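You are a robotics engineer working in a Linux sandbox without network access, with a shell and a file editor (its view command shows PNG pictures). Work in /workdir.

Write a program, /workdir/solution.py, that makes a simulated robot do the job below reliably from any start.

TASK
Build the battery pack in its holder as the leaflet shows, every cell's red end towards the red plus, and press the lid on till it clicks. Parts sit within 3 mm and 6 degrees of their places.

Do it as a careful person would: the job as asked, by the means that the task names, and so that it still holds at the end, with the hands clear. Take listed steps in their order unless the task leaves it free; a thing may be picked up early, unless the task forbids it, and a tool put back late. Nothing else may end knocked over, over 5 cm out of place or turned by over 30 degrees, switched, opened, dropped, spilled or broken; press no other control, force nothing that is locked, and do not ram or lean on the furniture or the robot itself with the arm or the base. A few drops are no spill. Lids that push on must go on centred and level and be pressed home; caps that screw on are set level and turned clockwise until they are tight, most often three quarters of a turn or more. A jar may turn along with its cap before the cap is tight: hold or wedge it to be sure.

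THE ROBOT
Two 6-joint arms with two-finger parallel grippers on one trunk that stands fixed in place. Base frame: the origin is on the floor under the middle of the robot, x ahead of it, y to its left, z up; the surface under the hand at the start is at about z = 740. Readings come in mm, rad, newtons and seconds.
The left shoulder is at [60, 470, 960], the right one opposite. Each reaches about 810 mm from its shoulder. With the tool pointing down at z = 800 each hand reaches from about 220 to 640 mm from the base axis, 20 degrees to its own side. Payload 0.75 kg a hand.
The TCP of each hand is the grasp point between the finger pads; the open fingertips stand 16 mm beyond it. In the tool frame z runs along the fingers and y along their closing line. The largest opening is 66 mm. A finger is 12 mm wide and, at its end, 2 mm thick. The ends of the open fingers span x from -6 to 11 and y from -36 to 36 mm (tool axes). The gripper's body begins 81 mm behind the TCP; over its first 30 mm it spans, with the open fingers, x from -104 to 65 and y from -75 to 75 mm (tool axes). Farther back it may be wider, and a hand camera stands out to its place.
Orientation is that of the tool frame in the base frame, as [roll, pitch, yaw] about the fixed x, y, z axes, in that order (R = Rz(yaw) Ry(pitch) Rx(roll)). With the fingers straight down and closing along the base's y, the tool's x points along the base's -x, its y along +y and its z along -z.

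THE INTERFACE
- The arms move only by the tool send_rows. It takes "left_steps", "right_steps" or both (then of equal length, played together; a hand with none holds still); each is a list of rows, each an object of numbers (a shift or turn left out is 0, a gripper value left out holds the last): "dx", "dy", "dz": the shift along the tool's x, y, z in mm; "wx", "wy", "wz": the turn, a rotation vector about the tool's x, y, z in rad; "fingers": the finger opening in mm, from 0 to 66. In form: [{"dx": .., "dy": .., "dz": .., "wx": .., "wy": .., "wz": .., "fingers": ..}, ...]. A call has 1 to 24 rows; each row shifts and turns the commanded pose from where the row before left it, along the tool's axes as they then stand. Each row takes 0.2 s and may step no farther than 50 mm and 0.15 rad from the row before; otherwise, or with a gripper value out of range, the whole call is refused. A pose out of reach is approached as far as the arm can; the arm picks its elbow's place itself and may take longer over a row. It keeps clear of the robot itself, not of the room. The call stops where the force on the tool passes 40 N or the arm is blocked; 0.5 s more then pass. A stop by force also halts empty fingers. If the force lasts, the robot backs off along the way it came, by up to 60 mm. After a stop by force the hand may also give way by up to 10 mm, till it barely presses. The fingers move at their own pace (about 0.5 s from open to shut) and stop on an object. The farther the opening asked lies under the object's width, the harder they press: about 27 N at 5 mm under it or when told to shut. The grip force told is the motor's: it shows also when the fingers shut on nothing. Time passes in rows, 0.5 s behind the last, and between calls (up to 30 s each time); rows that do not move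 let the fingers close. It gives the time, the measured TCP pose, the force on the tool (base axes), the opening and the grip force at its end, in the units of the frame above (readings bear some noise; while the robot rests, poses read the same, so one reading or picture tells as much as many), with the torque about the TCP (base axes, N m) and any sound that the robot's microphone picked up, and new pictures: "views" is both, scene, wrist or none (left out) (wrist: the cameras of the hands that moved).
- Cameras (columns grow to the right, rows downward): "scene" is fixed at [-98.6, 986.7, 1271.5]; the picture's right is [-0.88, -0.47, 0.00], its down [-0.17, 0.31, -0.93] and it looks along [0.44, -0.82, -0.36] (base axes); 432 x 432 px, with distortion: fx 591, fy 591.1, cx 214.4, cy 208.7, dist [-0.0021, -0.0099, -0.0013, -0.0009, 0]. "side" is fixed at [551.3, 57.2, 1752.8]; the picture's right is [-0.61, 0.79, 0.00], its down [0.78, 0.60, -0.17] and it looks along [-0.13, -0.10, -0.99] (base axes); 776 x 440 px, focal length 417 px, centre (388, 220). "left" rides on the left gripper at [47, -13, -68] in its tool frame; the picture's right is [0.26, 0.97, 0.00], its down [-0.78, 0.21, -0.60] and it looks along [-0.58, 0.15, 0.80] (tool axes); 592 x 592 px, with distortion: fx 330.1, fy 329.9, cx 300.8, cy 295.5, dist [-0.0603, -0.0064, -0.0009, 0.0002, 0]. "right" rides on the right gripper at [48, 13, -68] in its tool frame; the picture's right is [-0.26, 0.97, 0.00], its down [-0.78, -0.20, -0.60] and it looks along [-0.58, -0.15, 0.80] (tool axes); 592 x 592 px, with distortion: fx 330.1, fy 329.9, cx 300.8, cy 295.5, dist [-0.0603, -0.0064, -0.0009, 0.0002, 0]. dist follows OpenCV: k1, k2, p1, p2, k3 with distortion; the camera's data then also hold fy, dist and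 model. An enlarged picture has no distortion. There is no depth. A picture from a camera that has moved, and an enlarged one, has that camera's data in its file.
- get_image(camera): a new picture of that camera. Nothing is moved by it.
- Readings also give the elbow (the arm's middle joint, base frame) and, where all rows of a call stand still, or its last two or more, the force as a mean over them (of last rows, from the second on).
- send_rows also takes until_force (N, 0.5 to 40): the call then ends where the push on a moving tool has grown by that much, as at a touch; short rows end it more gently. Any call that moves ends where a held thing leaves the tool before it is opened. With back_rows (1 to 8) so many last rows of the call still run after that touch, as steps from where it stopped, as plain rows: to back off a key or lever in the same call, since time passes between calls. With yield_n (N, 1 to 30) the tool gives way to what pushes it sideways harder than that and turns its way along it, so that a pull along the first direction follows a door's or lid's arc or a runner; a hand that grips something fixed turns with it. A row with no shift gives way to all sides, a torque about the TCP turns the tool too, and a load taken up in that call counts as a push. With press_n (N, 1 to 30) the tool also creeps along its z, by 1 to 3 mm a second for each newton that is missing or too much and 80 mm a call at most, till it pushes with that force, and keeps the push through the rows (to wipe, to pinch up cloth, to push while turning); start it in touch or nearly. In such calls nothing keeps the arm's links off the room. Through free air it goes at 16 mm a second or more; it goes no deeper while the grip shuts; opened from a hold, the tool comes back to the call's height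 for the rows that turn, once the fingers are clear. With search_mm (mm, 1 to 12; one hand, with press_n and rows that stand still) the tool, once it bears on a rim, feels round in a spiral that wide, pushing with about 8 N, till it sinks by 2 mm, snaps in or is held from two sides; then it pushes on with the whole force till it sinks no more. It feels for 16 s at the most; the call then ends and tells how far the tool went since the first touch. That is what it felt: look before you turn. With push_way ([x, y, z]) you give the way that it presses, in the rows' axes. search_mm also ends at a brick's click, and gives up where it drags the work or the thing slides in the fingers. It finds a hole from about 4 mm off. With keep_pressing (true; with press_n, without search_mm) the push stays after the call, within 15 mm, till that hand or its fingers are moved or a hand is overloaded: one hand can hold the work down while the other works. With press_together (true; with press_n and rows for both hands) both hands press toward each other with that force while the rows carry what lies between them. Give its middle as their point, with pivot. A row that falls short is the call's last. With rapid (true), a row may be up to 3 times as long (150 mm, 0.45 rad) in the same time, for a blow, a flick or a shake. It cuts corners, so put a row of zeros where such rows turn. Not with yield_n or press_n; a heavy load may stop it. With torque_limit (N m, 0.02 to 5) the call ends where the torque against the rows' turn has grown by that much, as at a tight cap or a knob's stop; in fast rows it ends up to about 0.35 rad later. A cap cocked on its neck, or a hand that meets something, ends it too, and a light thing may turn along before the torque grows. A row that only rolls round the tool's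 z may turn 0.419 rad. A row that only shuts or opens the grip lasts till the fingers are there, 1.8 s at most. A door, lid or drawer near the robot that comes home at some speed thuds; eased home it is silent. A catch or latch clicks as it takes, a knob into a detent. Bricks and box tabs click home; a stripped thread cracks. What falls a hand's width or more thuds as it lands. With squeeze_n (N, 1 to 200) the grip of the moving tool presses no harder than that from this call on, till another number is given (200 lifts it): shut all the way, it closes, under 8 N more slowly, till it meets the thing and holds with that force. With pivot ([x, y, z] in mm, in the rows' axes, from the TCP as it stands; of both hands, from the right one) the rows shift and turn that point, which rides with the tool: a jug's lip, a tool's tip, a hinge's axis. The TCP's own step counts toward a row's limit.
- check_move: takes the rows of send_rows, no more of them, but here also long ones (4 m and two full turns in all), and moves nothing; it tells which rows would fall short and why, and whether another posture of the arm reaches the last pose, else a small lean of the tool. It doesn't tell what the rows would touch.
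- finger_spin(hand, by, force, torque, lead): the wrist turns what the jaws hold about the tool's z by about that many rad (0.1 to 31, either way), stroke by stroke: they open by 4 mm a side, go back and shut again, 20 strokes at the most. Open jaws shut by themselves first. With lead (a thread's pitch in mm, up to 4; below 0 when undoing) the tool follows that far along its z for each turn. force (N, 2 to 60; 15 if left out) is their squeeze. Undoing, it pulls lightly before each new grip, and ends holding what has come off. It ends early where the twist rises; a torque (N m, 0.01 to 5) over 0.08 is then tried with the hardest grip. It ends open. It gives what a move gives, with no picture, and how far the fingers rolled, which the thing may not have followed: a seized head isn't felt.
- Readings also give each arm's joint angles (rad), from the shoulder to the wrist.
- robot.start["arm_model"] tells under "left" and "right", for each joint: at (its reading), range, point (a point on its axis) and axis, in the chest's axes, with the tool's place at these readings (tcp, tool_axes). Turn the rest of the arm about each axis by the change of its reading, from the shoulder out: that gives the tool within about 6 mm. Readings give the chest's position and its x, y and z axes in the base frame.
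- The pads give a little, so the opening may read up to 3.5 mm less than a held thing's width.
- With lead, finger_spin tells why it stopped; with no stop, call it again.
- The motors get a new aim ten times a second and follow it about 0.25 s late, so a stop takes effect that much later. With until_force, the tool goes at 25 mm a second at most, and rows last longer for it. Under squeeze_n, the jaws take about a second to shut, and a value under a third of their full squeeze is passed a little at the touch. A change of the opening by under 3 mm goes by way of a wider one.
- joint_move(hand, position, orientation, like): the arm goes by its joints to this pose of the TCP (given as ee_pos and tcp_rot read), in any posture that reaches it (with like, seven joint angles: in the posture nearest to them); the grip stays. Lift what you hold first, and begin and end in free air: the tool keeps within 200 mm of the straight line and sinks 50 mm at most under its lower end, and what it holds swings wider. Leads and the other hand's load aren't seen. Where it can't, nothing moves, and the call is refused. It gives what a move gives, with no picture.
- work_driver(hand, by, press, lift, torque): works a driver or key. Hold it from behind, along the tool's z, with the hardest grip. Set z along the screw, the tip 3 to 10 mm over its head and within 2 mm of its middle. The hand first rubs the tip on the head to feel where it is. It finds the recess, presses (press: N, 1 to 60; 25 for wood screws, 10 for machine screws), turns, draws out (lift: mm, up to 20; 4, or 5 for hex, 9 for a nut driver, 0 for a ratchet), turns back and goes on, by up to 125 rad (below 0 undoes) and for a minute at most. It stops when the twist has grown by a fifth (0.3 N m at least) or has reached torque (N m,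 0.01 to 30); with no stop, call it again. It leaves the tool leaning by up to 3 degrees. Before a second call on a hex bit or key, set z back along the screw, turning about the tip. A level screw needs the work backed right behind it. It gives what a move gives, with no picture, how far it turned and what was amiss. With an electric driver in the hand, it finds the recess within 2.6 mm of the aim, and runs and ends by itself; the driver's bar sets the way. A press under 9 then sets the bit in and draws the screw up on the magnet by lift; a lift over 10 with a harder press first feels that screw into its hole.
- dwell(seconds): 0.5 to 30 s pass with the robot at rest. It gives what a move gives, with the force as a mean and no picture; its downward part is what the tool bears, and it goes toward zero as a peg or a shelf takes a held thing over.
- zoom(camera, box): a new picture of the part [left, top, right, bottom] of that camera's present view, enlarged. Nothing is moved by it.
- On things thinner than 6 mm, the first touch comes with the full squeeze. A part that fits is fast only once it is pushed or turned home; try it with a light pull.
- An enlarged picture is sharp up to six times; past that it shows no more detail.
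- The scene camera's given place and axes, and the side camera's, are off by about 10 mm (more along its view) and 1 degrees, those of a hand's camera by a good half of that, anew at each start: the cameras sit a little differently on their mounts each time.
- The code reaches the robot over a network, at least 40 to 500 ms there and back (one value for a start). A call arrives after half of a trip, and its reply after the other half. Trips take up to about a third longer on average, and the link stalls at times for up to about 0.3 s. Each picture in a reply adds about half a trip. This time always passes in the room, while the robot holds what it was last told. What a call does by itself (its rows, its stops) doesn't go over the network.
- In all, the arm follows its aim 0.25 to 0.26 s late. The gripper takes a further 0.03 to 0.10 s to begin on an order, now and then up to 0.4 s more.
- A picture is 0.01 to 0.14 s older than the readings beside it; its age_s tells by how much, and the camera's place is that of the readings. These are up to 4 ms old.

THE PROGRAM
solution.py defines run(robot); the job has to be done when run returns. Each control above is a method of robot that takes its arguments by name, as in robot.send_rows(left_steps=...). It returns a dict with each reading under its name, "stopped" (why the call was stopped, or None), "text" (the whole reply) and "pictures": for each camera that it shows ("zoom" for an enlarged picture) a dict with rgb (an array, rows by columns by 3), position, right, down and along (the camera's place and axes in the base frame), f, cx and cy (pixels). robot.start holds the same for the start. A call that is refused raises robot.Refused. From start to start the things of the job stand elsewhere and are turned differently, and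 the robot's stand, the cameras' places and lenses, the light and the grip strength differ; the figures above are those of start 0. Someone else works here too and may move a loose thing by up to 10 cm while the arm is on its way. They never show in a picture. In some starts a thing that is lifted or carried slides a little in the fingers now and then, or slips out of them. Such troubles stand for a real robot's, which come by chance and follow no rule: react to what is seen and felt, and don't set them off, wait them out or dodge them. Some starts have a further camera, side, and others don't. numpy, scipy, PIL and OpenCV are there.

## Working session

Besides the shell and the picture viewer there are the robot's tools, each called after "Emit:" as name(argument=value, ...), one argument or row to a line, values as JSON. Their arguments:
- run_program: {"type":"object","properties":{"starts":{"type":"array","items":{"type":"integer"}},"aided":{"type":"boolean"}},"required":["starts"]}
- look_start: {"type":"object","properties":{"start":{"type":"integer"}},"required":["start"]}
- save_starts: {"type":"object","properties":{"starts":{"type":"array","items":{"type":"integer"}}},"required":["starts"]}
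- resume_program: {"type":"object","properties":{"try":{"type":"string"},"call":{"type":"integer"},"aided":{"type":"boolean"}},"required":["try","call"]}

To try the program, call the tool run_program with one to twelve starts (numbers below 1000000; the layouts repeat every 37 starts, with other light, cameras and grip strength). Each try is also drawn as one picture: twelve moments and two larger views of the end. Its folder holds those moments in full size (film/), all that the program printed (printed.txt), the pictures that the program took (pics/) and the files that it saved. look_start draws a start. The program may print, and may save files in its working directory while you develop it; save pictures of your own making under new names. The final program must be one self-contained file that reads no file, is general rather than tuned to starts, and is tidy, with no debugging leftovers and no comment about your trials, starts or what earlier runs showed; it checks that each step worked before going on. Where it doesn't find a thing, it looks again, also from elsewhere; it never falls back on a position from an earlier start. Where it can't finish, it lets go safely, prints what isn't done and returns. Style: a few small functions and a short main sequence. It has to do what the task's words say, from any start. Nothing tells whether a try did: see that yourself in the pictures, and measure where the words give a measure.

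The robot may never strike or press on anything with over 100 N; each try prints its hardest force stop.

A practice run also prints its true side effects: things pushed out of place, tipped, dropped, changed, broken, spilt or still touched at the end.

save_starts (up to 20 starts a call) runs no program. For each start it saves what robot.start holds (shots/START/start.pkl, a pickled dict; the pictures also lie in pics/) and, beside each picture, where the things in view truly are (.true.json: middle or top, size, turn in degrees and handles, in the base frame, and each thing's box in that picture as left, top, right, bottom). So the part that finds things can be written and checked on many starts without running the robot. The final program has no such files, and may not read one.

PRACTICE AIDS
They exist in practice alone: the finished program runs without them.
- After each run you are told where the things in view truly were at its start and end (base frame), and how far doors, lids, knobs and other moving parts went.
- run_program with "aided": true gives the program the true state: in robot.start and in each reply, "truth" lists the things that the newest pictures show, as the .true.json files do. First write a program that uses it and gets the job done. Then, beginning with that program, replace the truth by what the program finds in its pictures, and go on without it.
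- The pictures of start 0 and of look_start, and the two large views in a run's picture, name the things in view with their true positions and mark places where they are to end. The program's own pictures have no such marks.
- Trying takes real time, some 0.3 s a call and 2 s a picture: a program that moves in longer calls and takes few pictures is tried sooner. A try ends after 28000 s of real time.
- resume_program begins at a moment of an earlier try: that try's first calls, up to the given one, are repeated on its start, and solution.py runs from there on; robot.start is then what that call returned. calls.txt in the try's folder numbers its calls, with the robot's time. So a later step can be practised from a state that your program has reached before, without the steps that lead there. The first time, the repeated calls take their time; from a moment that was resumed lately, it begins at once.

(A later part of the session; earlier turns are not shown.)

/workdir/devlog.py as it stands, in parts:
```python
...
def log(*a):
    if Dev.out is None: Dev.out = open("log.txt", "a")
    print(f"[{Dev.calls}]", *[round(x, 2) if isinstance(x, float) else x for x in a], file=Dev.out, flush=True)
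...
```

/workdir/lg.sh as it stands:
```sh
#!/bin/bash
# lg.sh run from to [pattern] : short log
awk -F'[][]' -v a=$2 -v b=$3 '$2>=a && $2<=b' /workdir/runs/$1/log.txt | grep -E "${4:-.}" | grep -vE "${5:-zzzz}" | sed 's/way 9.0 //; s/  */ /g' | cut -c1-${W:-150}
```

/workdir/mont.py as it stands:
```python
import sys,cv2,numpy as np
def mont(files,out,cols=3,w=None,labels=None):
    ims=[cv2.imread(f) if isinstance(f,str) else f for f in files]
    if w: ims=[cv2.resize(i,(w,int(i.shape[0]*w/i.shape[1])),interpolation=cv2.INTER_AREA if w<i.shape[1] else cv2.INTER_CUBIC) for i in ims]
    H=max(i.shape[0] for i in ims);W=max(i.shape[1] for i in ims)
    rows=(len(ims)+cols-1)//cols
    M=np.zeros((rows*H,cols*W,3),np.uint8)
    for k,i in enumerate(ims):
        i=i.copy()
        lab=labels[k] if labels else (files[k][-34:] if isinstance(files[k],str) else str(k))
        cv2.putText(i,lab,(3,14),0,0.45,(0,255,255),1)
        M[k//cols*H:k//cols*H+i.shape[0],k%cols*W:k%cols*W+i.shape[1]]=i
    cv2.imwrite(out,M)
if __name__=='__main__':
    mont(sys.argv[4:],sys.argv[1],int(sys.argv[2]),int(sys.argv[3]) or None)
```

```bash
cd /workdir && cat > tr.py <<'E'
# tr.py run n [name]: truth at a view
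import sys,pickle,numpy as np
def load(run):
    T={};f=open(f'/workdir/runs/{run}/truth.pkl','rb')
    while True:
        try:n,t=pickle.load(f);T[n]=t
        except EOFError:return T
if __name__=='__main__':
    T=load(sys.argv[1]);n=min(T,key=lambda v:abs(v-int(sys.argv[2])))
    for t in T[n]:
        if len(sys.argv)<4 or any(k in t['name'] for k in sys.argv[3:]): print(n,t['name'],t.get('centre'),'yaw',t.get('yaw'),'tilt',t.get('tilt'))
E
python tr.py 022_start44 645; python tr.py 022_start51 761 cell shell plate;  W=170 ./lg.sh 022_start44 606 642 "PLAN|grasp|TRUE|above|down|rest|easiest"; W=170 ./lg.sh 022_start51 726 758 "PLAN|grasp|TRUE|above|down|rest|easiest"; python show.py s=1.3 cols=2 lines=0 022_start44 642 645 022_start51 758 761
```

```text
645 grey pack shell [509.0, 40.0, 754.0] yaw -90.0 tilt 0
645 nickel contact plate [494.0, -64.0, 760.0] yaw -90.0 tilt 0
645 nickel contact plate [494.0, 5.0, 760.0] yaw -91.0 tilt 0
645 nickel contact plate [494.0, 74.0, 760.0] yaw -90.0 tilt 0
645 nickel contact plate [495.0, 143.0, 760.0] yaw -90.0 tilt 0
645 green guard board [539.0, 80.0, 760.0] yaw -90.0 tilt 0
645 blue pack connector [539.0, -7.0, 760.0] yaw 90.0 tilt 0
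645 white thermal cutout [539.0, -48.0, 759.0] yaw -90.0 tilt 0
645 lithium cell [517.0, -30.0, 760.0] yaw -90.0 tilt 9
645 lithium cell [517.0, 109.0, 760.0] yaw -90.0 tilt 27
645 lithium cell [517.0, 39.0, 760.0] yaw -90.0 tilt 9
645 lithium cell [459.0, -246.0, 755.0] yaw -92.0 tilt 9
645 lithium cell [499.0, -163.0, 755.0] yaw 88.0 tilt 9
645 lithium cell [495.0, 109.0, 760.0] yaw -90.0 tilt 9
645 lithium cell [537.0, -164.0, 755.0] yaw 88.0 tilt 9
645 lithium cell [535.0, -248.0, 755.0] yaw -92.0 tilt 9
761 grey pack shell [559.0, 90.0, 754.0] yaw -90.0 tilt 0
761 nickel contact plate [545.0, -14.0, 760.0] yaw -90.0 tilt 0
761 nickel contact plate [545.0, 55.0, 760.0] yaw -89.0 tilt 0
761 nickel contact plate [545.0, 124.0, 760.0] yaw -89.0 tilt 0
761 nickel contact plate [545.0, 193.0, 760.0] yaw -90.0 tilt 0
761 lithium cell [567.0, 159.0, 760.0] yaw -90.0 tilt 27
761 lithium cell [567.0, 21.0, 760.0] yaw -91.0 tilt 9
761 lithium cell [567.0, 90.0, 760.0] yaw -90.0 tilt 27
761 lithium cell [545.0, 159.0, 760.0] yaw -90.0 tilt 10
761 lithium cell [506.0, -121.0, 755.0] yaw 73.0 tilt 9
761 lithium cell [481.0, -201.0, 755.0] yaw -107.0 tilt 9
761 lithium cell [542.0, -132.0, 755.0] yaw 73.0 tilt 9
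761 lithium cell [518.0, -212.0, 755.0] yaw -107.0 tilt 9
[606] rest cell True [ 0.69 -0.65 0.53 -0.5 1.36 -0.16]
[606] PLAN cell 2.62 left at (371.8 -26.8 749.5 | -0.5 1.4 -80.1) grip (-8.8 0.0 11.8 | 0.0 21.0 180.0) direct True
[621] grasp cell 17.0 (-8.7 0.0 11.1 | 0.0 21.9 180.0) was (-8.7 -1.0 11.1 | -0.7 21.9 179.4)
[624] TRUE cell off [-3.62 -0.3 -0.6 ] rel [3.22 0.35 0.53] tilt 2 mine 2.8 yaw 0.8
[624] easiest 2.09 (496.2 102.8 769.1 | -0.0 -0.0 -90.7)
[626] TRUE cell off [-6.14 -3.23 -0.9 ] rel [ 0.77 -1.41 -0.1 ] tilt 2 mine 0.5 yaw 0.6
[628] TRUE cell off [-6.41 -3.16 -0.82] rel [ 0.51 -1.3 -0.04] tilt 1 mine 0.4 yaw 1.5
[635] above [-0.49 -0.68 0.05 -0.56 0.07 -0.11]
[637] down 9.0 [ 0.09 -0.21 -7.35 0.29 -0.49 -0.03]
[642] rest cell True [-0.73 0.59 2.48 1.49 1.46 0.08]
[642] PLAN cell 37.68 left at (497.5 103.2 762.6 | 1.4 1.5 -90.7) grip (-15.1 -3.4 11.7 | -16.5 13.4 176.1) direct True
[726] rest cell True [-0.38 0.98 0.34 -0.23 0.85 -0.54]
[726] PLAN cell 1.65 left at (394.4 24.1 749.3 | -0.2 0.8 -100.5) grip (-8.8 0.0 11.8 | 0.0 21.0 180.0) direct True
[739] grasp cell 16.9 (-8.5 0.0 11.6 | 0.0 21.1 180.0) was (-8.5 -0.2 11.6 | -0.8 21.1 179.5)
[742] TRUE cell off [8.49 2.05 0.12] rel [ 0.09 -1.02 0.78] tilt 4 mine 1.1 yaw -0.3
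[742] easiest 1.55 (541.5 168.1 767.1 | -0.2 -0.0 -89.5)
[744] TRUE cell off [ 8.87 2.43 -2.69] rel [ 0.22 0.98 -1.9 ] tilt 8 mine 1.2 yaw -0.2
[746] TRUE cell off [ 8.95 1.48 -1.01] rel [ 0.23 0.12 -0.16] tilt 6 mine 0.2 yaw -0.6
[750] above [-0.15 -0.41 1.31 -0.08 -0.3 0.09]
[753] down 11.0 [ 0.65 0.34 -7.78 -0.66 -0.16 0.11]
[758] rest cell True [-0.25 0.71 2.57 0.63 1.44 -0.14]
[758] PLAN cell 29.85 left at (542.9 167.9 762.7 | 0.5 1.4 -89.6) grip (-15.1 -3.4 11.7 | -16.5 13.4 176.1) direct True
```

View /workdir/tmp/m.png

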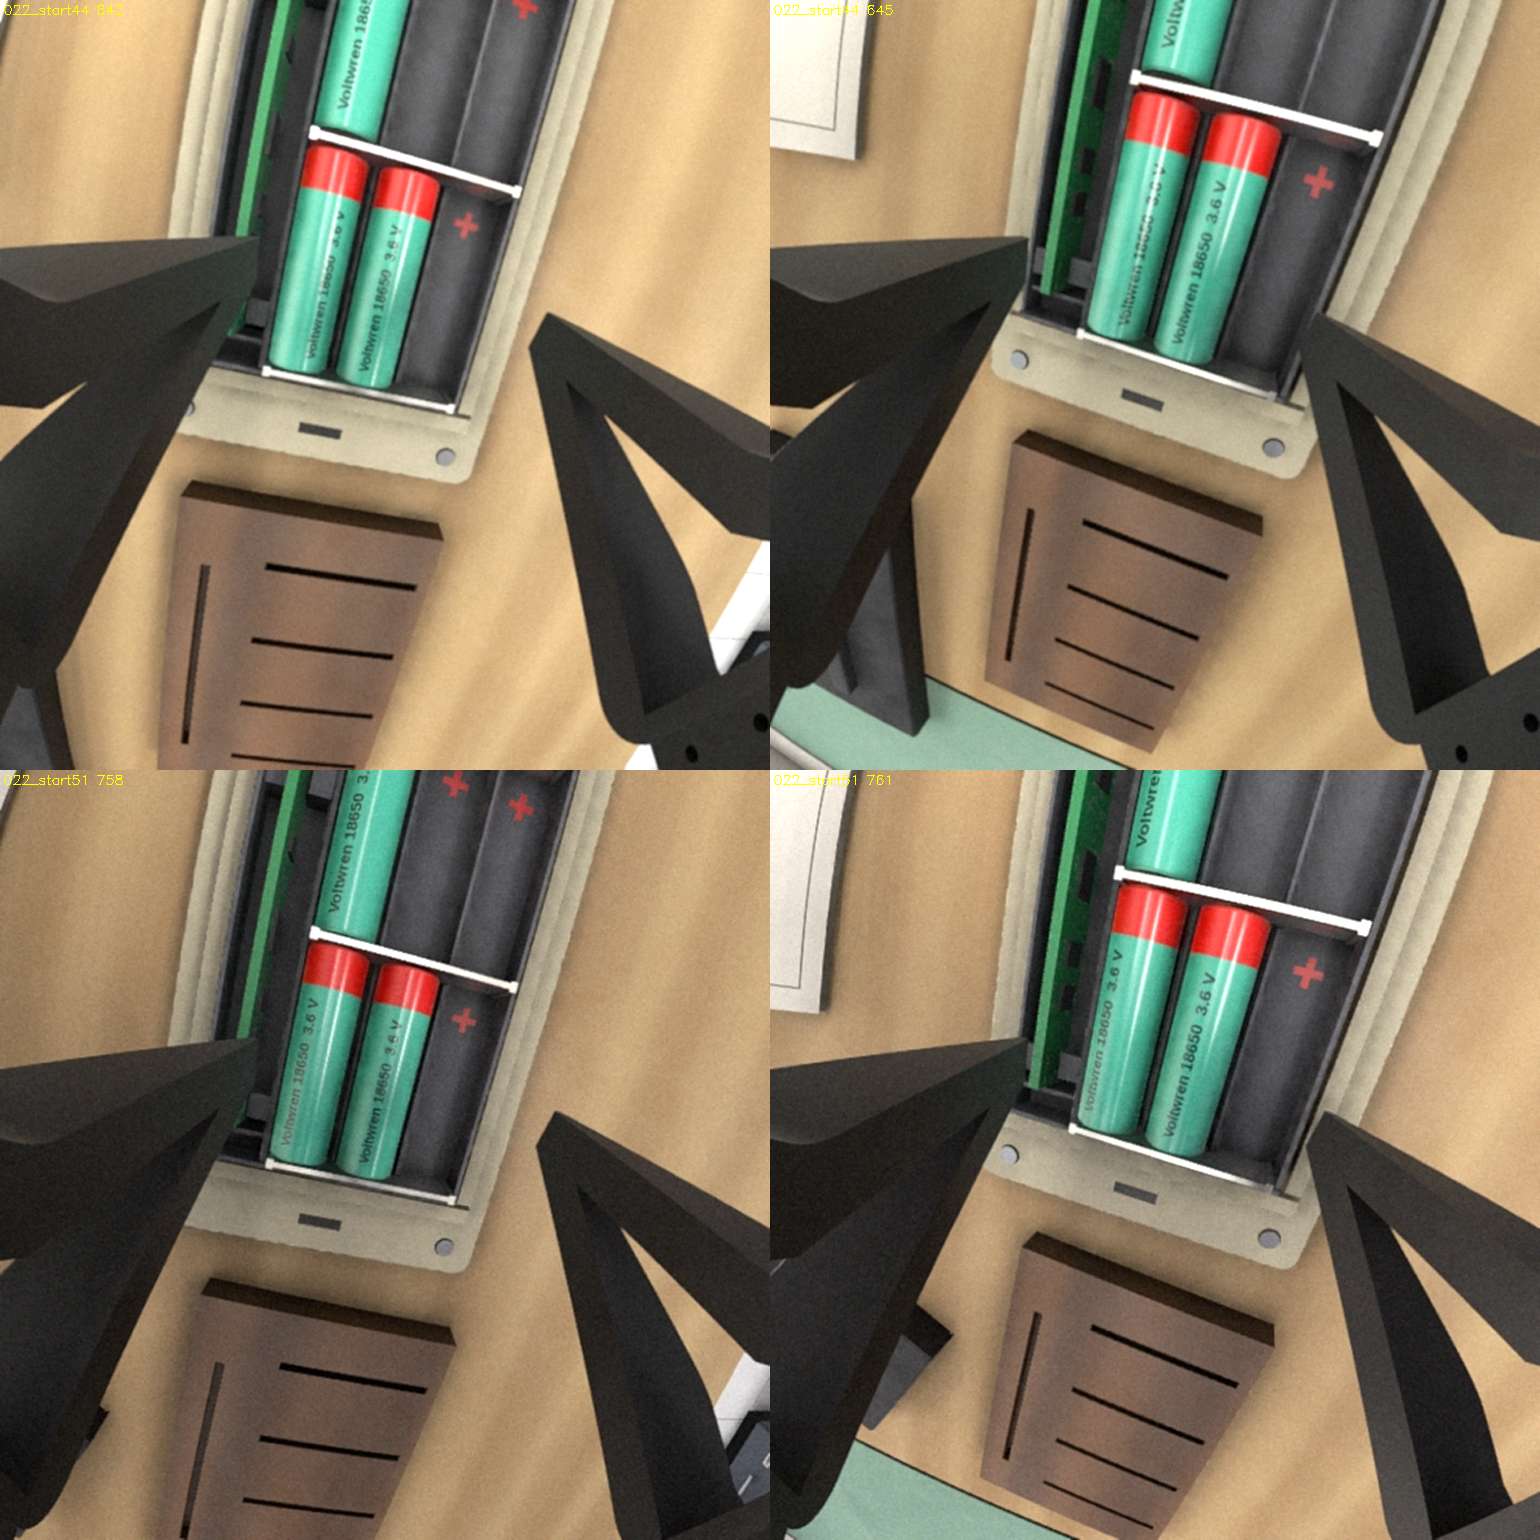

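```bash
cd /workdir && cat > rs.py <<'E'
import sys,glob,re,numpy as np,collections
np.set_printoptions(precision=1,suppress=True,linewidth=200)
R=collections.defaultdict(list)
for d in sorted(glob.glob(f'runs/{sys.argv[1]}_start*')):
    table=False
    for l in open(d+'/log.txt'):
        w=l.split()
        if len(w)<2: continue
        if w[1]=='table': table=True
        if w[1]=='rest':
            v=[float(x) for x in re.findall(r'-?[\d.]+(?:e[-+]?\d+)?',l.split('True')[1])]
            R[w[2],table].append((d[-2:],w[0],v)); table=False
for k,L in sorted(R.items()):
    V=np.array([x[2] for x in L]); print(k,len(V),'med',np.median(V,0),'sd',V.std(0))
    if not k[1]:
        for s,n,v in L:
            if np.linalg.norm(v[:3])>2 or np.linalg.norm(v[4:])>3: print('    ',s,n,np.array(v))
E
python rs.py 022; python show.py s=3 cols=2 pad=20 022_start44 642:cell 022_start51 758:cell
```

```text
('board', False) 11 med [-0.  -0.1  0.1 -0.  -0.1  0. ] sd [0.3 0.2 0.1 0.2 0.2 0.2]
('cell', False) 66 med [ 0.3 -0.2  0.5  0.   0.2  0. ] sd [0.6 0.4 0.8 0.5 0.6 0.2]
     39 [851] [-0.4  0.3  2.7 -0.9  2.   0.1]
     42 [1184] [ 0.6 -0.4  2.   1.2 -1.5 -0.1]
     44 [642] [-0.7  0.6  2.5  1.5  1.5  0.1]
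     46 [920] [-0.8  0.5  2.1  0.8  1.   0. ]
     49 [496] [ 1.1 -0.4  1.7  1.2 -0.5  0.1]
     51 [758] [-0.2  0.7  2.6  0.6  1.4 -0.1]
     59 [764] [ 0.8 -0.3  1.9 -1.2 -0.4 -0.3]
     59 [806] [ 2.  -0.2  1.6  0.4 -0.4 -0.6]
     67 [743] [-1.  -0.2  1.9  0.4  0.1  0.1]
     69 [884] [-1.1 -0.2  2.3  1.   0.7 -0.4]
('cell', True) 18 med [-0.2  0.8  0.5 -0.1  1.1  0.1] sd [0.9 2.9 0.5 1.9 0.6 0.4]
('connector', False) 12 med [ 0.   0.3  0.2 -0.1 -0.2  0.1] sd [0.4 0.8 0.3 0.5 0.4 0.2]
     44 [332] [ 0.2  2.7  1.1 -1.4 -0.4 -0. ]
('connector', True) 6 med [ 0.3  0.1  0.3 -0.3  0.1 -0.1] sd [1.  1.1 0.3 0.4 1.5 0.4]
('cutout', False) 11 med [-0.   0.1  1.3 -0.6 -0.1 -0.1] sd [0.3 0.4 1.5 2.1 1.  0.4]
     40 [464] [-0.5  0.1  6.4 -6.1 -0.5 -0.6]
('cutout', True) 10 med [ 0.5 -0.5  1.4  0.1 -0.5 -0.1] sd [1.4 1.  0.3 1.  1.  0.3]
('lid', False) 5 med [ 0.1  0.2 -0.4  0.7 -0.1 -0. ] sd [0.5 0.3 0.2 0.6 0.3 0.1]
('lid', True) 4 med [ 0.2  0.7  0.3  0.2 -0.  -0.2] sd [1.3 2.4 0.3 0.4 0.1 0.2]
('plate', False) 47 med [-0.1 -0.   0.1 -0.  -0.   0. ] sd [0.5 0.4 0.1 0.2 0.5 0.2]
('plate', True) 23 med [ 0.6 -0.3  0.1  0.1 -0.2 -0. ] sd [1.  0.7 0.1 0.4 0.5 0.3]
('shell', False) 12 med [-0.1  0.1  0.8 -0.3  0.  -0. ] sd [0.4 0.4 0.1 0.2 0.1 0.1]
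```

View /workdir/tmp/m.png

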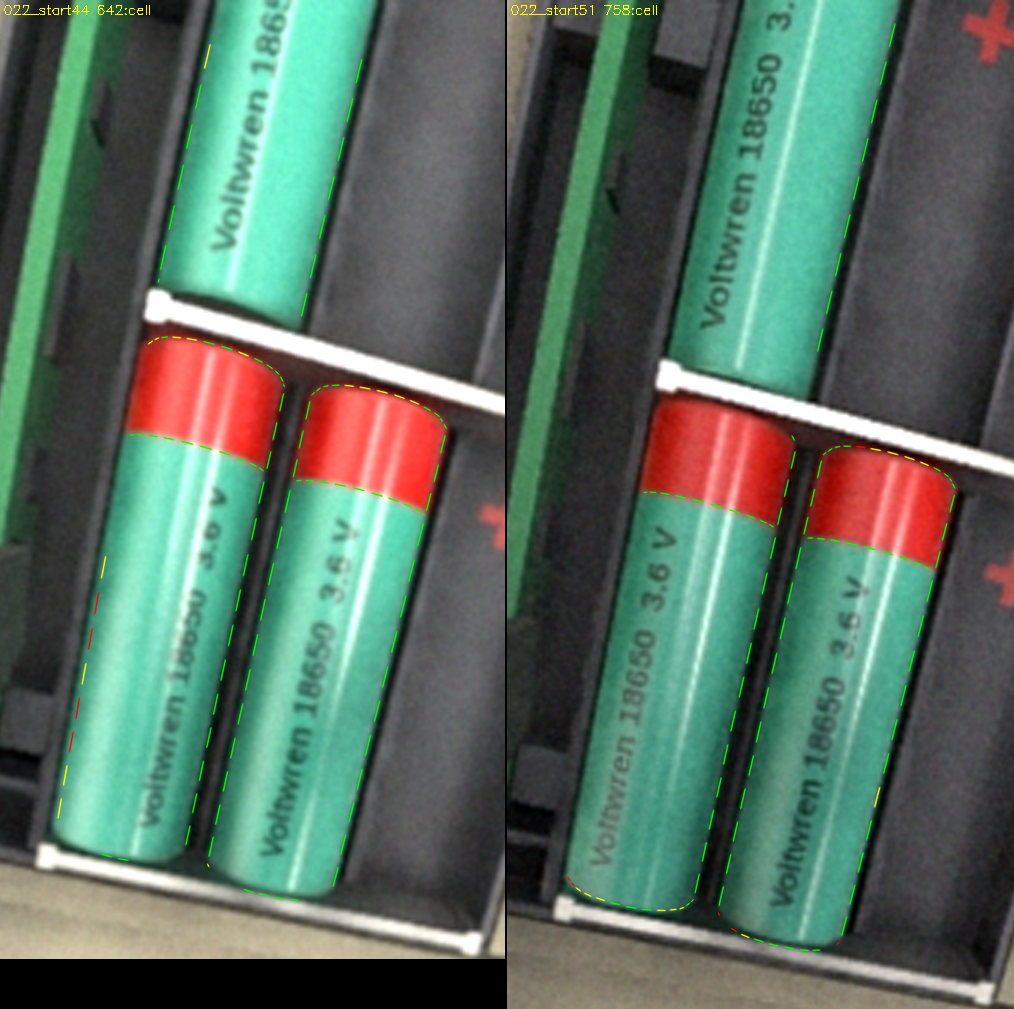

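```bash
cd /workdir && W=150 ./lg.sh 022_start40 425 500 "PLAN|grasp|TRUE|above|down|rest|easiest|SETB|reach|cutout" ; python tr.py 022_start40 464 cutout shell;python tr.py 022_start40 470 cutout shell; echo;  W=150 ./lg.sh 022_start39 818 935 "PLAN|grasp|TRUE|above|down|rest|easiest|SETB|reach|LOST" ; python tr.py 022_start39 851 cell conn cut shell; python tr.py 022_start39 880 cell conn cut
```

```text
[426] down 10.0 [ 0.35 -1.57 -7.79 0.1 0.15 -0.16]
[431] rest connector True [ 0.61 -0.4 1. 0.65 -1.13 0.11]
[431] PLAN cutout 5.4 right at (613.1 -26.5 748.5 | 0.0 0.0 -153.2) grip (12.9 0.0 16.4 | 0.0 35.0 0.0) direct True
[436] see cutout 0.67/13 (613.7 -27.5 749.7 | -0.0 0.1 -153.4) [-0.04 1.15 1.2 -0.04 0.07 -0.2 ]
[440] reach [ 0.03 -1.01 0.47]
[441] grasp cutout 8.9 (13.3 0.0 16.9 | 0.0 35.0 0.0) was (13.3 0.9 16.9 | 0.2 35.0 0.2)
[444] see cutout 0.71/6 (616.5 -28.3 789.1 | -1.0 0.4 -153.6) [-1.31 0.09 0.15 -0.41 0.02 -0.06]
[444] TRUE cutout off [-0.99 -0.34 -0.92] rel [-0.83 -0.37 -0.46] tilt 2 mine 0.6 yaw -1.5
[444] easiest 1.21 (539.0 -198.5 759.9 | -10.1 -0.0 -90.0)
[448] see cutout 0.92/6 (537.8 -200.2 785.5 | -11.4 1.2 -90.2) [ 0.3 0.24 1.52 -0.64 0.9 -0.09]
[448] TRUE cutout off [ 0.13 -0.04 -1.12] rel [ 0.05 -0.58 -0.79] tilt 8 mine 10.8 yaw -1.1
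[450] see cutout 0.95/6 (538.3 -199.5 777.1 | -10.5 0.0 -90.1) [ 0.04 0.04 0.17 -0.24 -0.07 -0.03]
[450] TRUE cutout off [-0.46 0.26 -2.91] rel [-0.61 -0.39 -2.61] tilt 7 mine 10.3 yaw -0.9
[454] above [-0.02 -0.38 1.75 -0.52 -0.01 -0.07]
[457] down 8.0 [-1.48 2.41 -4.75 -0.51 0.1 0.02]
[462] NOT cutout 0.50/13 (538.3 -197.9 759.0 | -0.2 -0.0 -90.1) [ 0.02 0.05 0.01 -0.07 -0.03 -0.07]
[464] see cutout 0.79/11 (539.6 -197.3 765.4 | -0.2 -0.4 -90.5) [-0.48 1.02 6.41 -0.17 -0.4 -0.52]
[464] rest cutout True [-0.47 0.14 6.37 -6.1 -0.54 -0.56]
[464] PLAN cutout 0.7 right at (538.7 -197.3 765.4 | -6.2 -0.6 -90.5) grip (8.8 0.0 17.9 | 0.0 21.0 0.0) direct True
[467] see cutout 0.80/13 (539.2 -196.7 764.6 | -6.6 0.8 -90.6) [-0.69 0.53 -0.68 -0.43 1.32 0.06]
[472] reach [ 0.42 -0.77 0.44]
[473] grasp cutout 0.0 (8.3 0.0 19.5 | 0.0 21.2 0.0) was (8.3 1.5 19.5 | -0.2 21.2 -0.3)
[475] LOST cutout (542.0 -195.5 801.0 | -6.2 1.1 -91.1)
[475] SETBACK the cutout is not in the hand
[480] NOT cutout 0.59/8 way 1.0 (671.2 -243.1 748.4 | -0.0 0.0 -90.1) 
[480] NOT cutout 0.57/8 way 1.0 (671.3 -230.3 748.4 | -0.0 -0.0 -92.2) 
[480] NOT cutout 0.54/7 way 1.0 (671.0 -268.4 748.4 | -0.0 0.0 -88.2) 
[482] NOT cutout 0.53/4 way 1.0 (462.8 -326.7 748.5 | 0.0 0.0 -93.2) 
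[482] NOT cutout 0.51/4 way 1.0 (466.3 -296.2 748.5 | 0.0 -0.0 -98.2) 
[482] NOT cutout 0.50/4 way 1.0 (464.7 -312.2 748.5 | 0.0 -0.0 -101.3) 
[484] NOT cutout 1.00/2 way 1.0 (541.1 -36.9 748.5 | -0.0 0.0 -90.0) 
[484] NOT cutout 0.53/3 way 1.0 (541.1 -84.6 748.5 | 0.0 0.0 -90.3) 
[484] NOT cutout 0.35/3 way 1.0 (235.6 258.5 748.5 | -0.0 0.0 -52.8) 
[486] NOT cutout 0.77/2 way 1.0 (262.7 272.7 748.5 | 0.0 -0.0 -6.1) 
[486] NOT cutout 0.42/3 way 1.0 (247.2 273.8 748.5 | -0.0 -0.0 -164.8) 
[486] NOT cutout 0.38/6 way 1.0 (265.1 248.4 748.5 | -0.0 -0.0 -171.8) 
[490] NOT cutout 0.66/6 way 1.0 (508.1 30.5 748.5 | -0.0 -0.0 -179.6) 
[490] NOT cutout 0.57/3 way 1.0 (478.9 152.9 748.5 | -0.0 -0.0 -90.2) 
[490] NOT cutout 0.33/4 way 1.0 (740.4 20.8 748.5 | 0.0 0.0 -174.0) 
[492] NOT cutout 0.54/3 way 1.0 (669.6 -225.1 748.5 | 0.0 -0.0 -90.2) 
[492] NOT cutout 0.00/0 way 1.0 (544.4 -37.9 748.6 | -0.0 0.0 -90.2) 
[492] NOT cutout 0.00/0 way 1.0 (538.2 -102.2 748.5 | 0.0 0.0 -90.2) 
[494] NOT cutout 0.45/6 way 1.0 (473.3 214.8 748.5 | -0.0 -0.0 -81.1) 
[494] NOT cutout 0.44/6 way 1.0 (474.7 193.7 748.5 | -0.0 -0.0 -82.4) 
[494] NOT cutout 0.30/4 way 1.0 (602.2 281.0 748.5 | -0.0 0.0 -10.5) 
[496] NOT cutout 0.37/6 way 1.0 (276.0 274.6 748.5 | 0.0 -0.0 -150.4) 
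[496] NOT cutout 0.00/0 way 1.0 (634.1 208.1 748.5 | -0.0 0.0 -90.0) 
[496] NOT cutout 0.00/0 way 1.0 (631.2 223.2 748.5 | 0.0 -0.0 -60.0) 
[498] NOT cutout 0.40/5 way 1.0 (730.8 281.0 748.5 | -0.0 0.0 -179.9) 
[498] NOT cutout 0.38/5 way 1.0 (736.4 266.4 748.5 | 0.0 -0.0 179.7) 
[498] NOT cutout 0.34/5 way 1.0 (750.2 280.9 748.5 | -0.0 -0.0 179.8) 
464 grey pack shell [509.0, -110.0, 754.0] yaw -90.0 tilt 0
464 white thermal cutout [539.0, -197.0, 759.0] yaw 90.0 tilt 0
467 grey pack shell [509.0, -110.0, 754.0] yaw -90.0 tilt 0
467 white thermal cutout [539.0, -197.0, 759.0] yaw 90.0 tilt 0

[818] rest cell True [0.52 4.26 0.46 0.51 1.62 0.39]
[818] PLAN cell 3.06 left at (397.6 -25.5 749.5 | 0.5 1.6 -79.6) grip (-8.8 0.0 11.8 | 0.0 21.0 180.0) direct True
[830] reach [-0.05 0.09 -0.83]
[831] grasp cell 17.2 (-8.8 0.0 10.8 | 0.0 21.4 180.0) was (-8.8 -0.1 10.8 | -0.7 21.4 179.5)
[834] TRUE cell off [2.48 0.95 0.21] rel [2.56 0.11 0.71] tilt 23 mine 1.5 yaw 0.9
[834] easiest 2.71 (544.6 109.1 768.8 | 7.7 -0.1 -90.6)
[836] TRUE cell off [-0.47 -0.09 0.57] rel [-0.15 -0.55 1.14] tilt 16 mine 7.4 yaw 0.6
[838] TRUE cell off [-0.39 -0.11 -0.39] rel [ 0.14 -0.7 0.21] tilt 16 mine 7.6 yaw 0.5
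[843] above [-0.09 0.21 1.52 -0.49 -0.37 0.13]
[846] down 9.0 [ 0. -1.64 -8.11 -0.51 -0.5 -0.02]
[851] rest cell True [-0.39 0.35 2.73 -0.92 2.04 0.12]
[851] PLAN cell 33.89 left at (545.3 109.5 762.6 | -1.2 2.0 -90.6) grip (-26.4 -3.1 10.7 | -18.0 26.8 171.7) direct True
[865] reach [-0.18 -1.69 2.04]
[866] grasp cell 19.1 (-24.9 0.0 12.3 | 0.0 29.3 180.0) was (-24.9 -6.3 11.8 | -18.4 28.1 171.3)
[868] LOST cell (544.0 119.9 788.6 | 14.1 2.6 -90.0)
[868] SETBACK the cell is not in the hand
[933] PLAN cell 49.94 right at (521.5 -256.6 755.0 | -0.0 0.0 -88.9) grip (5.2 0.0 12.3 | 0.0 7.0 0.0) direct False
851 grey pack shell [559.0, 40.0, 754.0] yaw -90.0 tilt 0
851 blue pack connector [589.0, -5.0, 763.0] yaw 90.0 tilt 44
851 white thermal cutout [591.0, -47.0, 762.0] yaw 90.0 tilt 50
851 lithium cell [566.0, 41.0, 760.0] yaw -90.0 tilt 49
851 lithium cell [567.0, 110.0, 760.0] yaw -90.0 tilt 9
851 lithium cell [567.0, -29.0, 760.0] yaw -90.0 tilt 12
851 lithium cell [545.0, 110.0, 760.0] yaw -90.0 tilt 27
851 lithium cell [524.0, -171.0, 755.0] yaw 92.0 tilt 9
851 lithium cell [526.0, -255.0, 755.0] yaw -88.0 tilt 9
851 lithium cell [561.0, -170.0, 755.0] yaw 92.0 tilt 7
851 lithium cell [564.0, -254.0, 755.0] yaw -88.0 tilt 6
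879 blue pack connector [589.0, -5.0, 763.0] yaw 90.0 tilt 43
879 white thermal cutout [591.0, -47.0, 762.0] yaw 90.0 tilt 51
879 lithium cell [567.0, 41.0, 760.0] yaw -90.0 tilt 55
879 lithium cell [566.0, 109.0, 760.0] yaw -90.0 tilt 27
879 lithium cell [566.0, -29.0, 760.0] yaw -90.0 tilt 20
879 lithium cell [545.0, 110.0, 760.0] yaw -90.0 tilt 27
879 lithium cell [524.0, -171.0, 755.0] yaw 92.0 tilt 9
879 lithium cell [526.0, -255.0, 755.0] yaw -88.0 tilt 9
879 lithium cell [561.0, -170.0, 755.0] yaw 92.0 tilt 7
879 lithium cell [564.0, -254.0, 755.0] yaw -88.0 tilt 6
```

```bash
cd /workdir && W=150 ./lg.sh 022_start39 388 613 "PLAN|grasp|TRUE|above|down|rest|easiest|SETB|reach|LOST|table" ; for n in 501 531 613 643 692 721 753; do python tr.py 022_start39 $n conn cut; done
```

```text
[388] rest board True [-0.07 -0.34 -0.05 0.33 0.08 0.04]
[388] PLAN connector 8.5 left at (393.7 322.9 749.1 | 0.1 0.0 -121.4) grip (-8.9 0.0 16.4 | 0.0 35.0 180.0) direct True
[396] reach [-0.63 0.8 -3.36]
[397] grasp connector 16.8 (-9.5 0.0 12.8 | 0.0 35.0 180.0) was (-9.5 -0.8 12.8 | 0.2 35.0 179.9)
[400] TRUE connector off [ 0.7 -2.9 -0.02] rel [ 1.87 -2.83 0.43] tilt 90 mine 0.2 yaw 0.8
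[400] easiest 8.17 (585.1 -7.6 762.2 | 19.5 -0.1 -90.5)
[402] TRUE connector off [-2.31 0.89 -0.12] rel [-1.64 0.48 0.52] tilt 70 mine 19.3 yaw 0.6
[404] TRUE connector off [-1.86 0.43 -0.01] rel [-1.23 0.03 0.64] tilt 70 mine 20.0 yaw 0.5
[408] above [-1.73 -1.22 -1.26 -0.14 0.02 -0.19]
[412] TRUE connector off [-1.67 0.86 -0.24] rel [-0.98 0.48 0.42] tilt 70 mine 19.4 yaw 0.6
[415] above [-1.05 -2.11 0.69 -0.1 0.13 -0.15]
[419] TRUE connector off [-1.94 0.69 0.12] rel [-1.28 0.32 0.77] tilt 70 mine 19.6 yaw 0.7
[423] above [ 0.4 1.13 2.31 0.22 -0.29 0.08]
[426] down 10.0 [ 1.41 0.11 -3.14 0.36 -0.53 0.16]
[430] TRUE connector off [-1.89 0.9 0.16] rel [-0.82 0.12 0.97] tilt 69 mine 20.6 yaw 0.4
[438] above [ 0.39 0.67 2.68 0.26 -0.26 0.07]
[439] down 10.0 [ 0.57 -0.39 -0.23 0.26 -0.25 0.11]
[443] TRUE connector off [-1.67 1.11 -1.35] rel [-0.76 0.31 -0.54] tilt 70 mine 19.4 yaw 0.6
[446] above [-0.95 -1.34 -0.41 -0.14 0.35 -0.01]
[450] TRUE connector off [-2.14 0.65 -1.27] rel [-1.2 0.74 -0.76] tilt 70 mine 19.5 yaw 0.4
[455] above [-0.56 0.65 1.37 0.69 -0.1 0.03]
[456] down 10.0 [-0. 0.1 -0.85 0.99 -0.22 0.45]
[458] easiest 7.42 (419.4 -25.0 749.0 | 0.0 0.0 -80.0)
[460] TRUE connector off [ 0.42 0.48 -0.76] rel [ 1.42 0.1 -0.23] tilt 89 mine 0.3 yaw 1.1
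[466] table [ 1.03 0.09 1.5 -0.08 -0.03 -0.08]
[471] rest connector True [-1.3 -0.45 0.18 -0.17 -0.74 0.3 ]
[471] PLAN connector 6.4 right at (419.6 -26.6 749.2 | -0.2 -0.7 -79.7) grip (11.9 0.0 16.4 | 0.0 35.0 0.0) direct True
[481] reach [0.83 0.43 0.37]
[482] grasp connector 16.8 (11.8 0.0 16.2 | 0.0 35.0 0.0) was (11.8 0.8 16.2 | -0.1 35.0 -0.2)
[485] TRUE connector off [0.43 1.29 0.08] rel [1.5 0.8 0.59] tilt 89 mine 0.8 yaw -0.5
[485] easiest 5.47 (585.3 -7.7 762.4 | 19.6 -0.2 -90.6)
[487] TRUE connector off [-1.14 0.56 -0.56] rel [-0.25 0.59 -0.01] tilt 71 mine 18.9 yaw -0.2
[489] TRUE connector off [-0.73 0.1 -0.66] rel [ 0.13 0.16 -0.1 ] tilt 70 mine 19.6 yaw 0.8
[493] above [-0.46 0.9 1.51 -0.43 -0.24 -0.04]
[496] down 10.0 [-0.72 -0.4 -6.14 -0.22 -0.12 -0.21]
[501] rest connector True [-0.12 1.39 0.15 -0.69 -0.09 0.07]
[501] PLAN cutout 33.99 left at (648.3 52.1 748.5 | 0.0 -0.0 -73.9) grip (-12.9 -7.7 16.8 | -24.0 32.6 166.5) direct False
[516] reach [-0.37 0.47 0.26]
[517] grasp cutout 8.9 (-13.5 0.0 17.5 | 0.0 35.6 180.0) was (-13.5 -7.3 16.8 | -24.6 33.3 166.5)
[520] TRUE cutout off [1.06 0.48 0.51] rel [ 1.28 -0.43 1.39] tilt 19 mine 20.6 yaw -0.9
[520] easiest 6.2 (419.5 -25.0 748.5 | 0.0 0.0 -80.0)
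[522] TRUE cutout off [ 0.5 0.82 -0.93] rel [ 0.75 -0.05 -0.42] tilt 2 mine 0.5 yaw -0.8
[526] table [-0.04 0.52 1.28 -0. -0.17 -0.17]
[531] rest cutout True [-1.33 -0.84 0.86 -0.34 -2.07 -0.41]
[531] PLAN cutout 5.33 right at (419.5 -22.5 749.4 | -0.3 -2.1 -80.4) grip (12.9 0.0 16.4 | 0.0 35.0 0.0) direct True
[544] reach [-0.21 -0.57 1.19]
[545] grasp cutout 8.9 (13.3 0.0 16.5 | 0.0 35.1 0.0) was (13.3 -0.6 16.5 | 0.8 35.1 -0.1)
[548] TRUE cutout off [ 0.2 0.37 -1.55] rel [ 0.44 -0.23 -1.05] tilt 1 mine 1.1 yaw 0.3
[548] easiest 5.45 (586.7 -49.0 760.0 | 9.6 -0.1 -90.6)
[550] TRUE cutout off [-1.32 1.02 -2.44] rel [-1.13 0.54 -1.87] tilt 10 mine 8.9 yaw 0.7
[552] TRUE cutout off [-1.3 1.07 -2.06] rel [-1.06 0.53 -1.49] tilt 10 mine 8.8 yaw 0.5
[557] above [ 0.99 -1.08 0.39 -1.29 -0.71 0.57]
[561] TRUE cutout off [-1.95 0.78 -2.76] rel [-1.79 0.26 -2.19] tilt 11 mine 9.5 yaw 0.6
[564] above [ 0.46 1.03 0.11 -0.58 -0.34 0.13]
[568] TRUE cutout off [-1.61 1.36 -2.67] rel [-1.25 0.73 -2.1 ] tilt 10 mine 8.8 yaw 0.1
[576] above [-0.21 0.54 1.03 -0.35 -0.23 -0. ]
[577] down 8.0 [-0.85 1.83 -0.05 -0.04 0.47 -0.35]
[581] TRUE cutout off [-1.36 0.51 -2.65] rel [-1.27 -0.11 -2.08] tilt 10 mine 9.1 yaw 0.8
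[586] above [ 1.44 -1.16 0.63 0.26 0.16 0.3 ]
[590] TRUE cutout off [-1.82 0.61 -2.48] rel [-1.45 -0.18 -1.87] tilt 10 mine 9.6 yaw 0.3
[597] above [-0.03 0.56 0.87 0.23 0.42 -0.16]
[598] down 8.0 [-0.56 1.28 0.89 0.31 0.56 -0.13]
[602] TRUE cutout off [-1.64 1.05 -2.44] rel [-1.26 0.43 -1.87] tilt 10 mine 9.6 yaw 0.5
[606] above [-0.31 0.41 2.46 -0.46 -0.17 0.28]
[608] down 8.0 [-0.06 -1.89 -6.18 -0.1 0.1 0.08]
[613] rest cutout True [-0.13 -0.96 0.94 0.81 1.13 -0.61]
[613] PLAN cell 7.94 right at (445.7 -257.5 755.1 | 0.0 0.0 90.9) grip (7.1 0.0 12.2 | 0.0 14.0 0.0) direct False
501 blue pack connector [588.0, -6.0, 763.0] yaw 90.0 tilt 49
501 white thermal cutout [648.0, 54.0, 748.0] yaw 107.0 tilt 0
531 blue pack connector [588.0, -6.0, 763.0] yaw 90.0 tilt 48
531 white thermal cutout [421.0, -23.0, 749.0] yaw 100.0 tilt 0
613 blue pack connector [588.0, -5.0, 763.0] yaw 90.0 tilt 46
613 white thermal cutout [587.0, -48.0, 759.0] yaw 89.0 tilt 0
643 blue pack connector [588.0, -5.0, 763.0] yaw 90.0 tilt 46
643 white thermal cutout [587.0, -48.0, 759.0] yaw 89.0 tilt 0
692 blue pack connector [588.0, -6.0, 763.0] yaw 90.0 tilt 45
692 white thermal cutout [588.0, -48.0, 759.0] yaw 90.0 tilt 0
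721 blue pack connector [588.0, -6.0, 763.0] yaw 90.0 tilt 45
721 white thermal cutout [588.0, -48.0, 759.0] yaw 90.0 tilt 0
753 blue pack connector [589.0, -5.0, 763.0] yaw 90.0 tilt 45
753 white thermal cutout [589.0, -47.0, 759.0] yaw 88.0 tilt 0
```

```bash
cd /workdir && python tr.py 022_start39 794 cut cell; W=150 ./lg.sh 022_start39 753 794 "PLAN|grasp|above|down|rest|easiest|SETB|reach|LOST|table|cutout"; W=150 ./lg.sh 022_start39 499 501 "see|NOT";  python show.py s=1 cols=3 lines=0 022_start39 489 501 613 753 775 794
```

```text
794 white thermal cutout [591.0, -47.0, 762.0] yaw 90.0 tilt 49
794 lithium cell [566.0, 41.0, 760.0] yaw -90.0 tilt 50
794 lithium cell [567.0, 110.0, 760.0] yaw -90.0 tilt 9
794 lithium cell [567.0, -29.0, 760.0] yaw -90.0 tilt 9
794 lithium cell [488.0, -256.0, 755.0] yaw -88.0 tilt 9
794 lithium cell [523.0, -171.0, 755.0] yaw 92.0 tilt 9
794 lithium cell [526.0, -255.0, 755.0] yaw -88.0 tilt 9
794 lithium cell [561.0, -170.0, 755.0] yaw 92.0 tilt 9
794 lithium cell [564.0, -254.0, 755.0] yaw -88.0 tilt 9
[753] see cutout 0.73/11 (586.9 -49.0 761.7 | 0.7 1.9 -91.3) [ 0.01 0.1 0.05 0.52 -0.27 -0.14]
[753] rest cell True [-0.22 -0.36 -0.03 0.01 0.05 0.01]
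[753] PLAN cell 6.31 right at (482.2 -173.2 755.0 | 0.0 0.0 -89.1) grip (14.5 -0.0 14.1 | 0.0 -35.0 180.0) direct True
[763] reach [0.38 1.05 1.1 ]
[764] grasp cell 17.2 (12.7 0.0 15.6 | 0.0 -35.1 180.0) was (12.7 1.7 15.6 | 0.2 -35.1 180.0)
[767] NOT cutout 0.00/0 (586.9 -48.9 761.8 | 0.7 1.9 -91.3) [-0. 0. -0. 0. -0. -0.]
[767] easiest 3.41 (565.5 -29.7 766.8 | 7.7 -0.1 -90.6)
[769] see cutout 0.37/10 (586.9 -49.3 761.1 | 0.9 3.0 -91.3) [ 0.33 0.11 -0.67 0.19 1.04 0.06]
[771] see cutout 0.37/10 (586.9 -49.3 761.0 | 0.8 3.2 -91.2) [ 0.16 0.04 -0.18 -0.05 0.23 0.01]
[776] above [ 0.4 -1.5 -3.02 -0.19 -0.38 -0.1 ]
[780] NOT cutout 0.33/12 (587.0 -49.3 761.0 | 0.6 3.2 -91.2) [ 0.14 0.02 -0.1 -0.21 0.1 0. ]
[786] above [-0.12 -0.12 1.52 0.03 0.39 0.47]
[789] down 11.0 [ 0.07 -0.48 -9.87 0.45 0.65 0.49]
[794] NOT cutout 0.17/13 (586.9 -49.0 761.2 | 1.0 3.2 -91.2) [-0.12 0.05 0.08 0.18 0.1 0.02]
[794] rest cell True [0.33 0.25 0.27 0.35 0.19 0.19]
[794] PLAN cell 8.74 right at (483.3 -257.2 755.0 | 0.0 0.0 -89.0) grip (5.2 0.0 12.3 | 0.0 7.0 0.0) direct False
[501] see holder 0.64/172 (554.8 39.4 739.4 | 0.1 -0.0 -90.6) [-0.17 0.25 -0.23 0.04 -0.01 -0.06]
[501] see shell 0.55/352 (555.1 39.5 748.4 | -0.3 -0.1 -90.5) [-0.29 0.57 0.11 0.05 0.04 0.04]
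[501] see board 0.56/29 (588.8 79.4 759.7 | 0.0 0.1 -90.5) [-0.01 0.22 0.1 0.02 -0. 0.01]
[501] NOT plate 0.00/0 (543.4 143.1 759.7 | -0.9 0.5 -0.9) [-0. -0. -0. 0. -0. 0.]
[501] see plate 0.93/23 (544.2 73.7 759.6 | -1.7 0.1 -0.8) [ 0.13 -0.05 -0.02 -0.15 0.01 -0. ]
[501] see plate 0.87/16 (543.6 -64.3 759.7 | 2.1 0.3 -0.5) [ 0.05 0.08 -0.01 0.11 -0.01 0.02]
[501] see plate 0.94/21 (543.6 4.6 759.7 | 0.0 0.3 -0.6) [ 0.03 0.11 0.05 -0.06 0.02 0.01]
[501] see connector 0.68/10 (589.4 -6.9 759.8 | -1.2 -0.4 -90.5) [-0.28 1.48 0.14 -0.77 -0.3 0.05]
```

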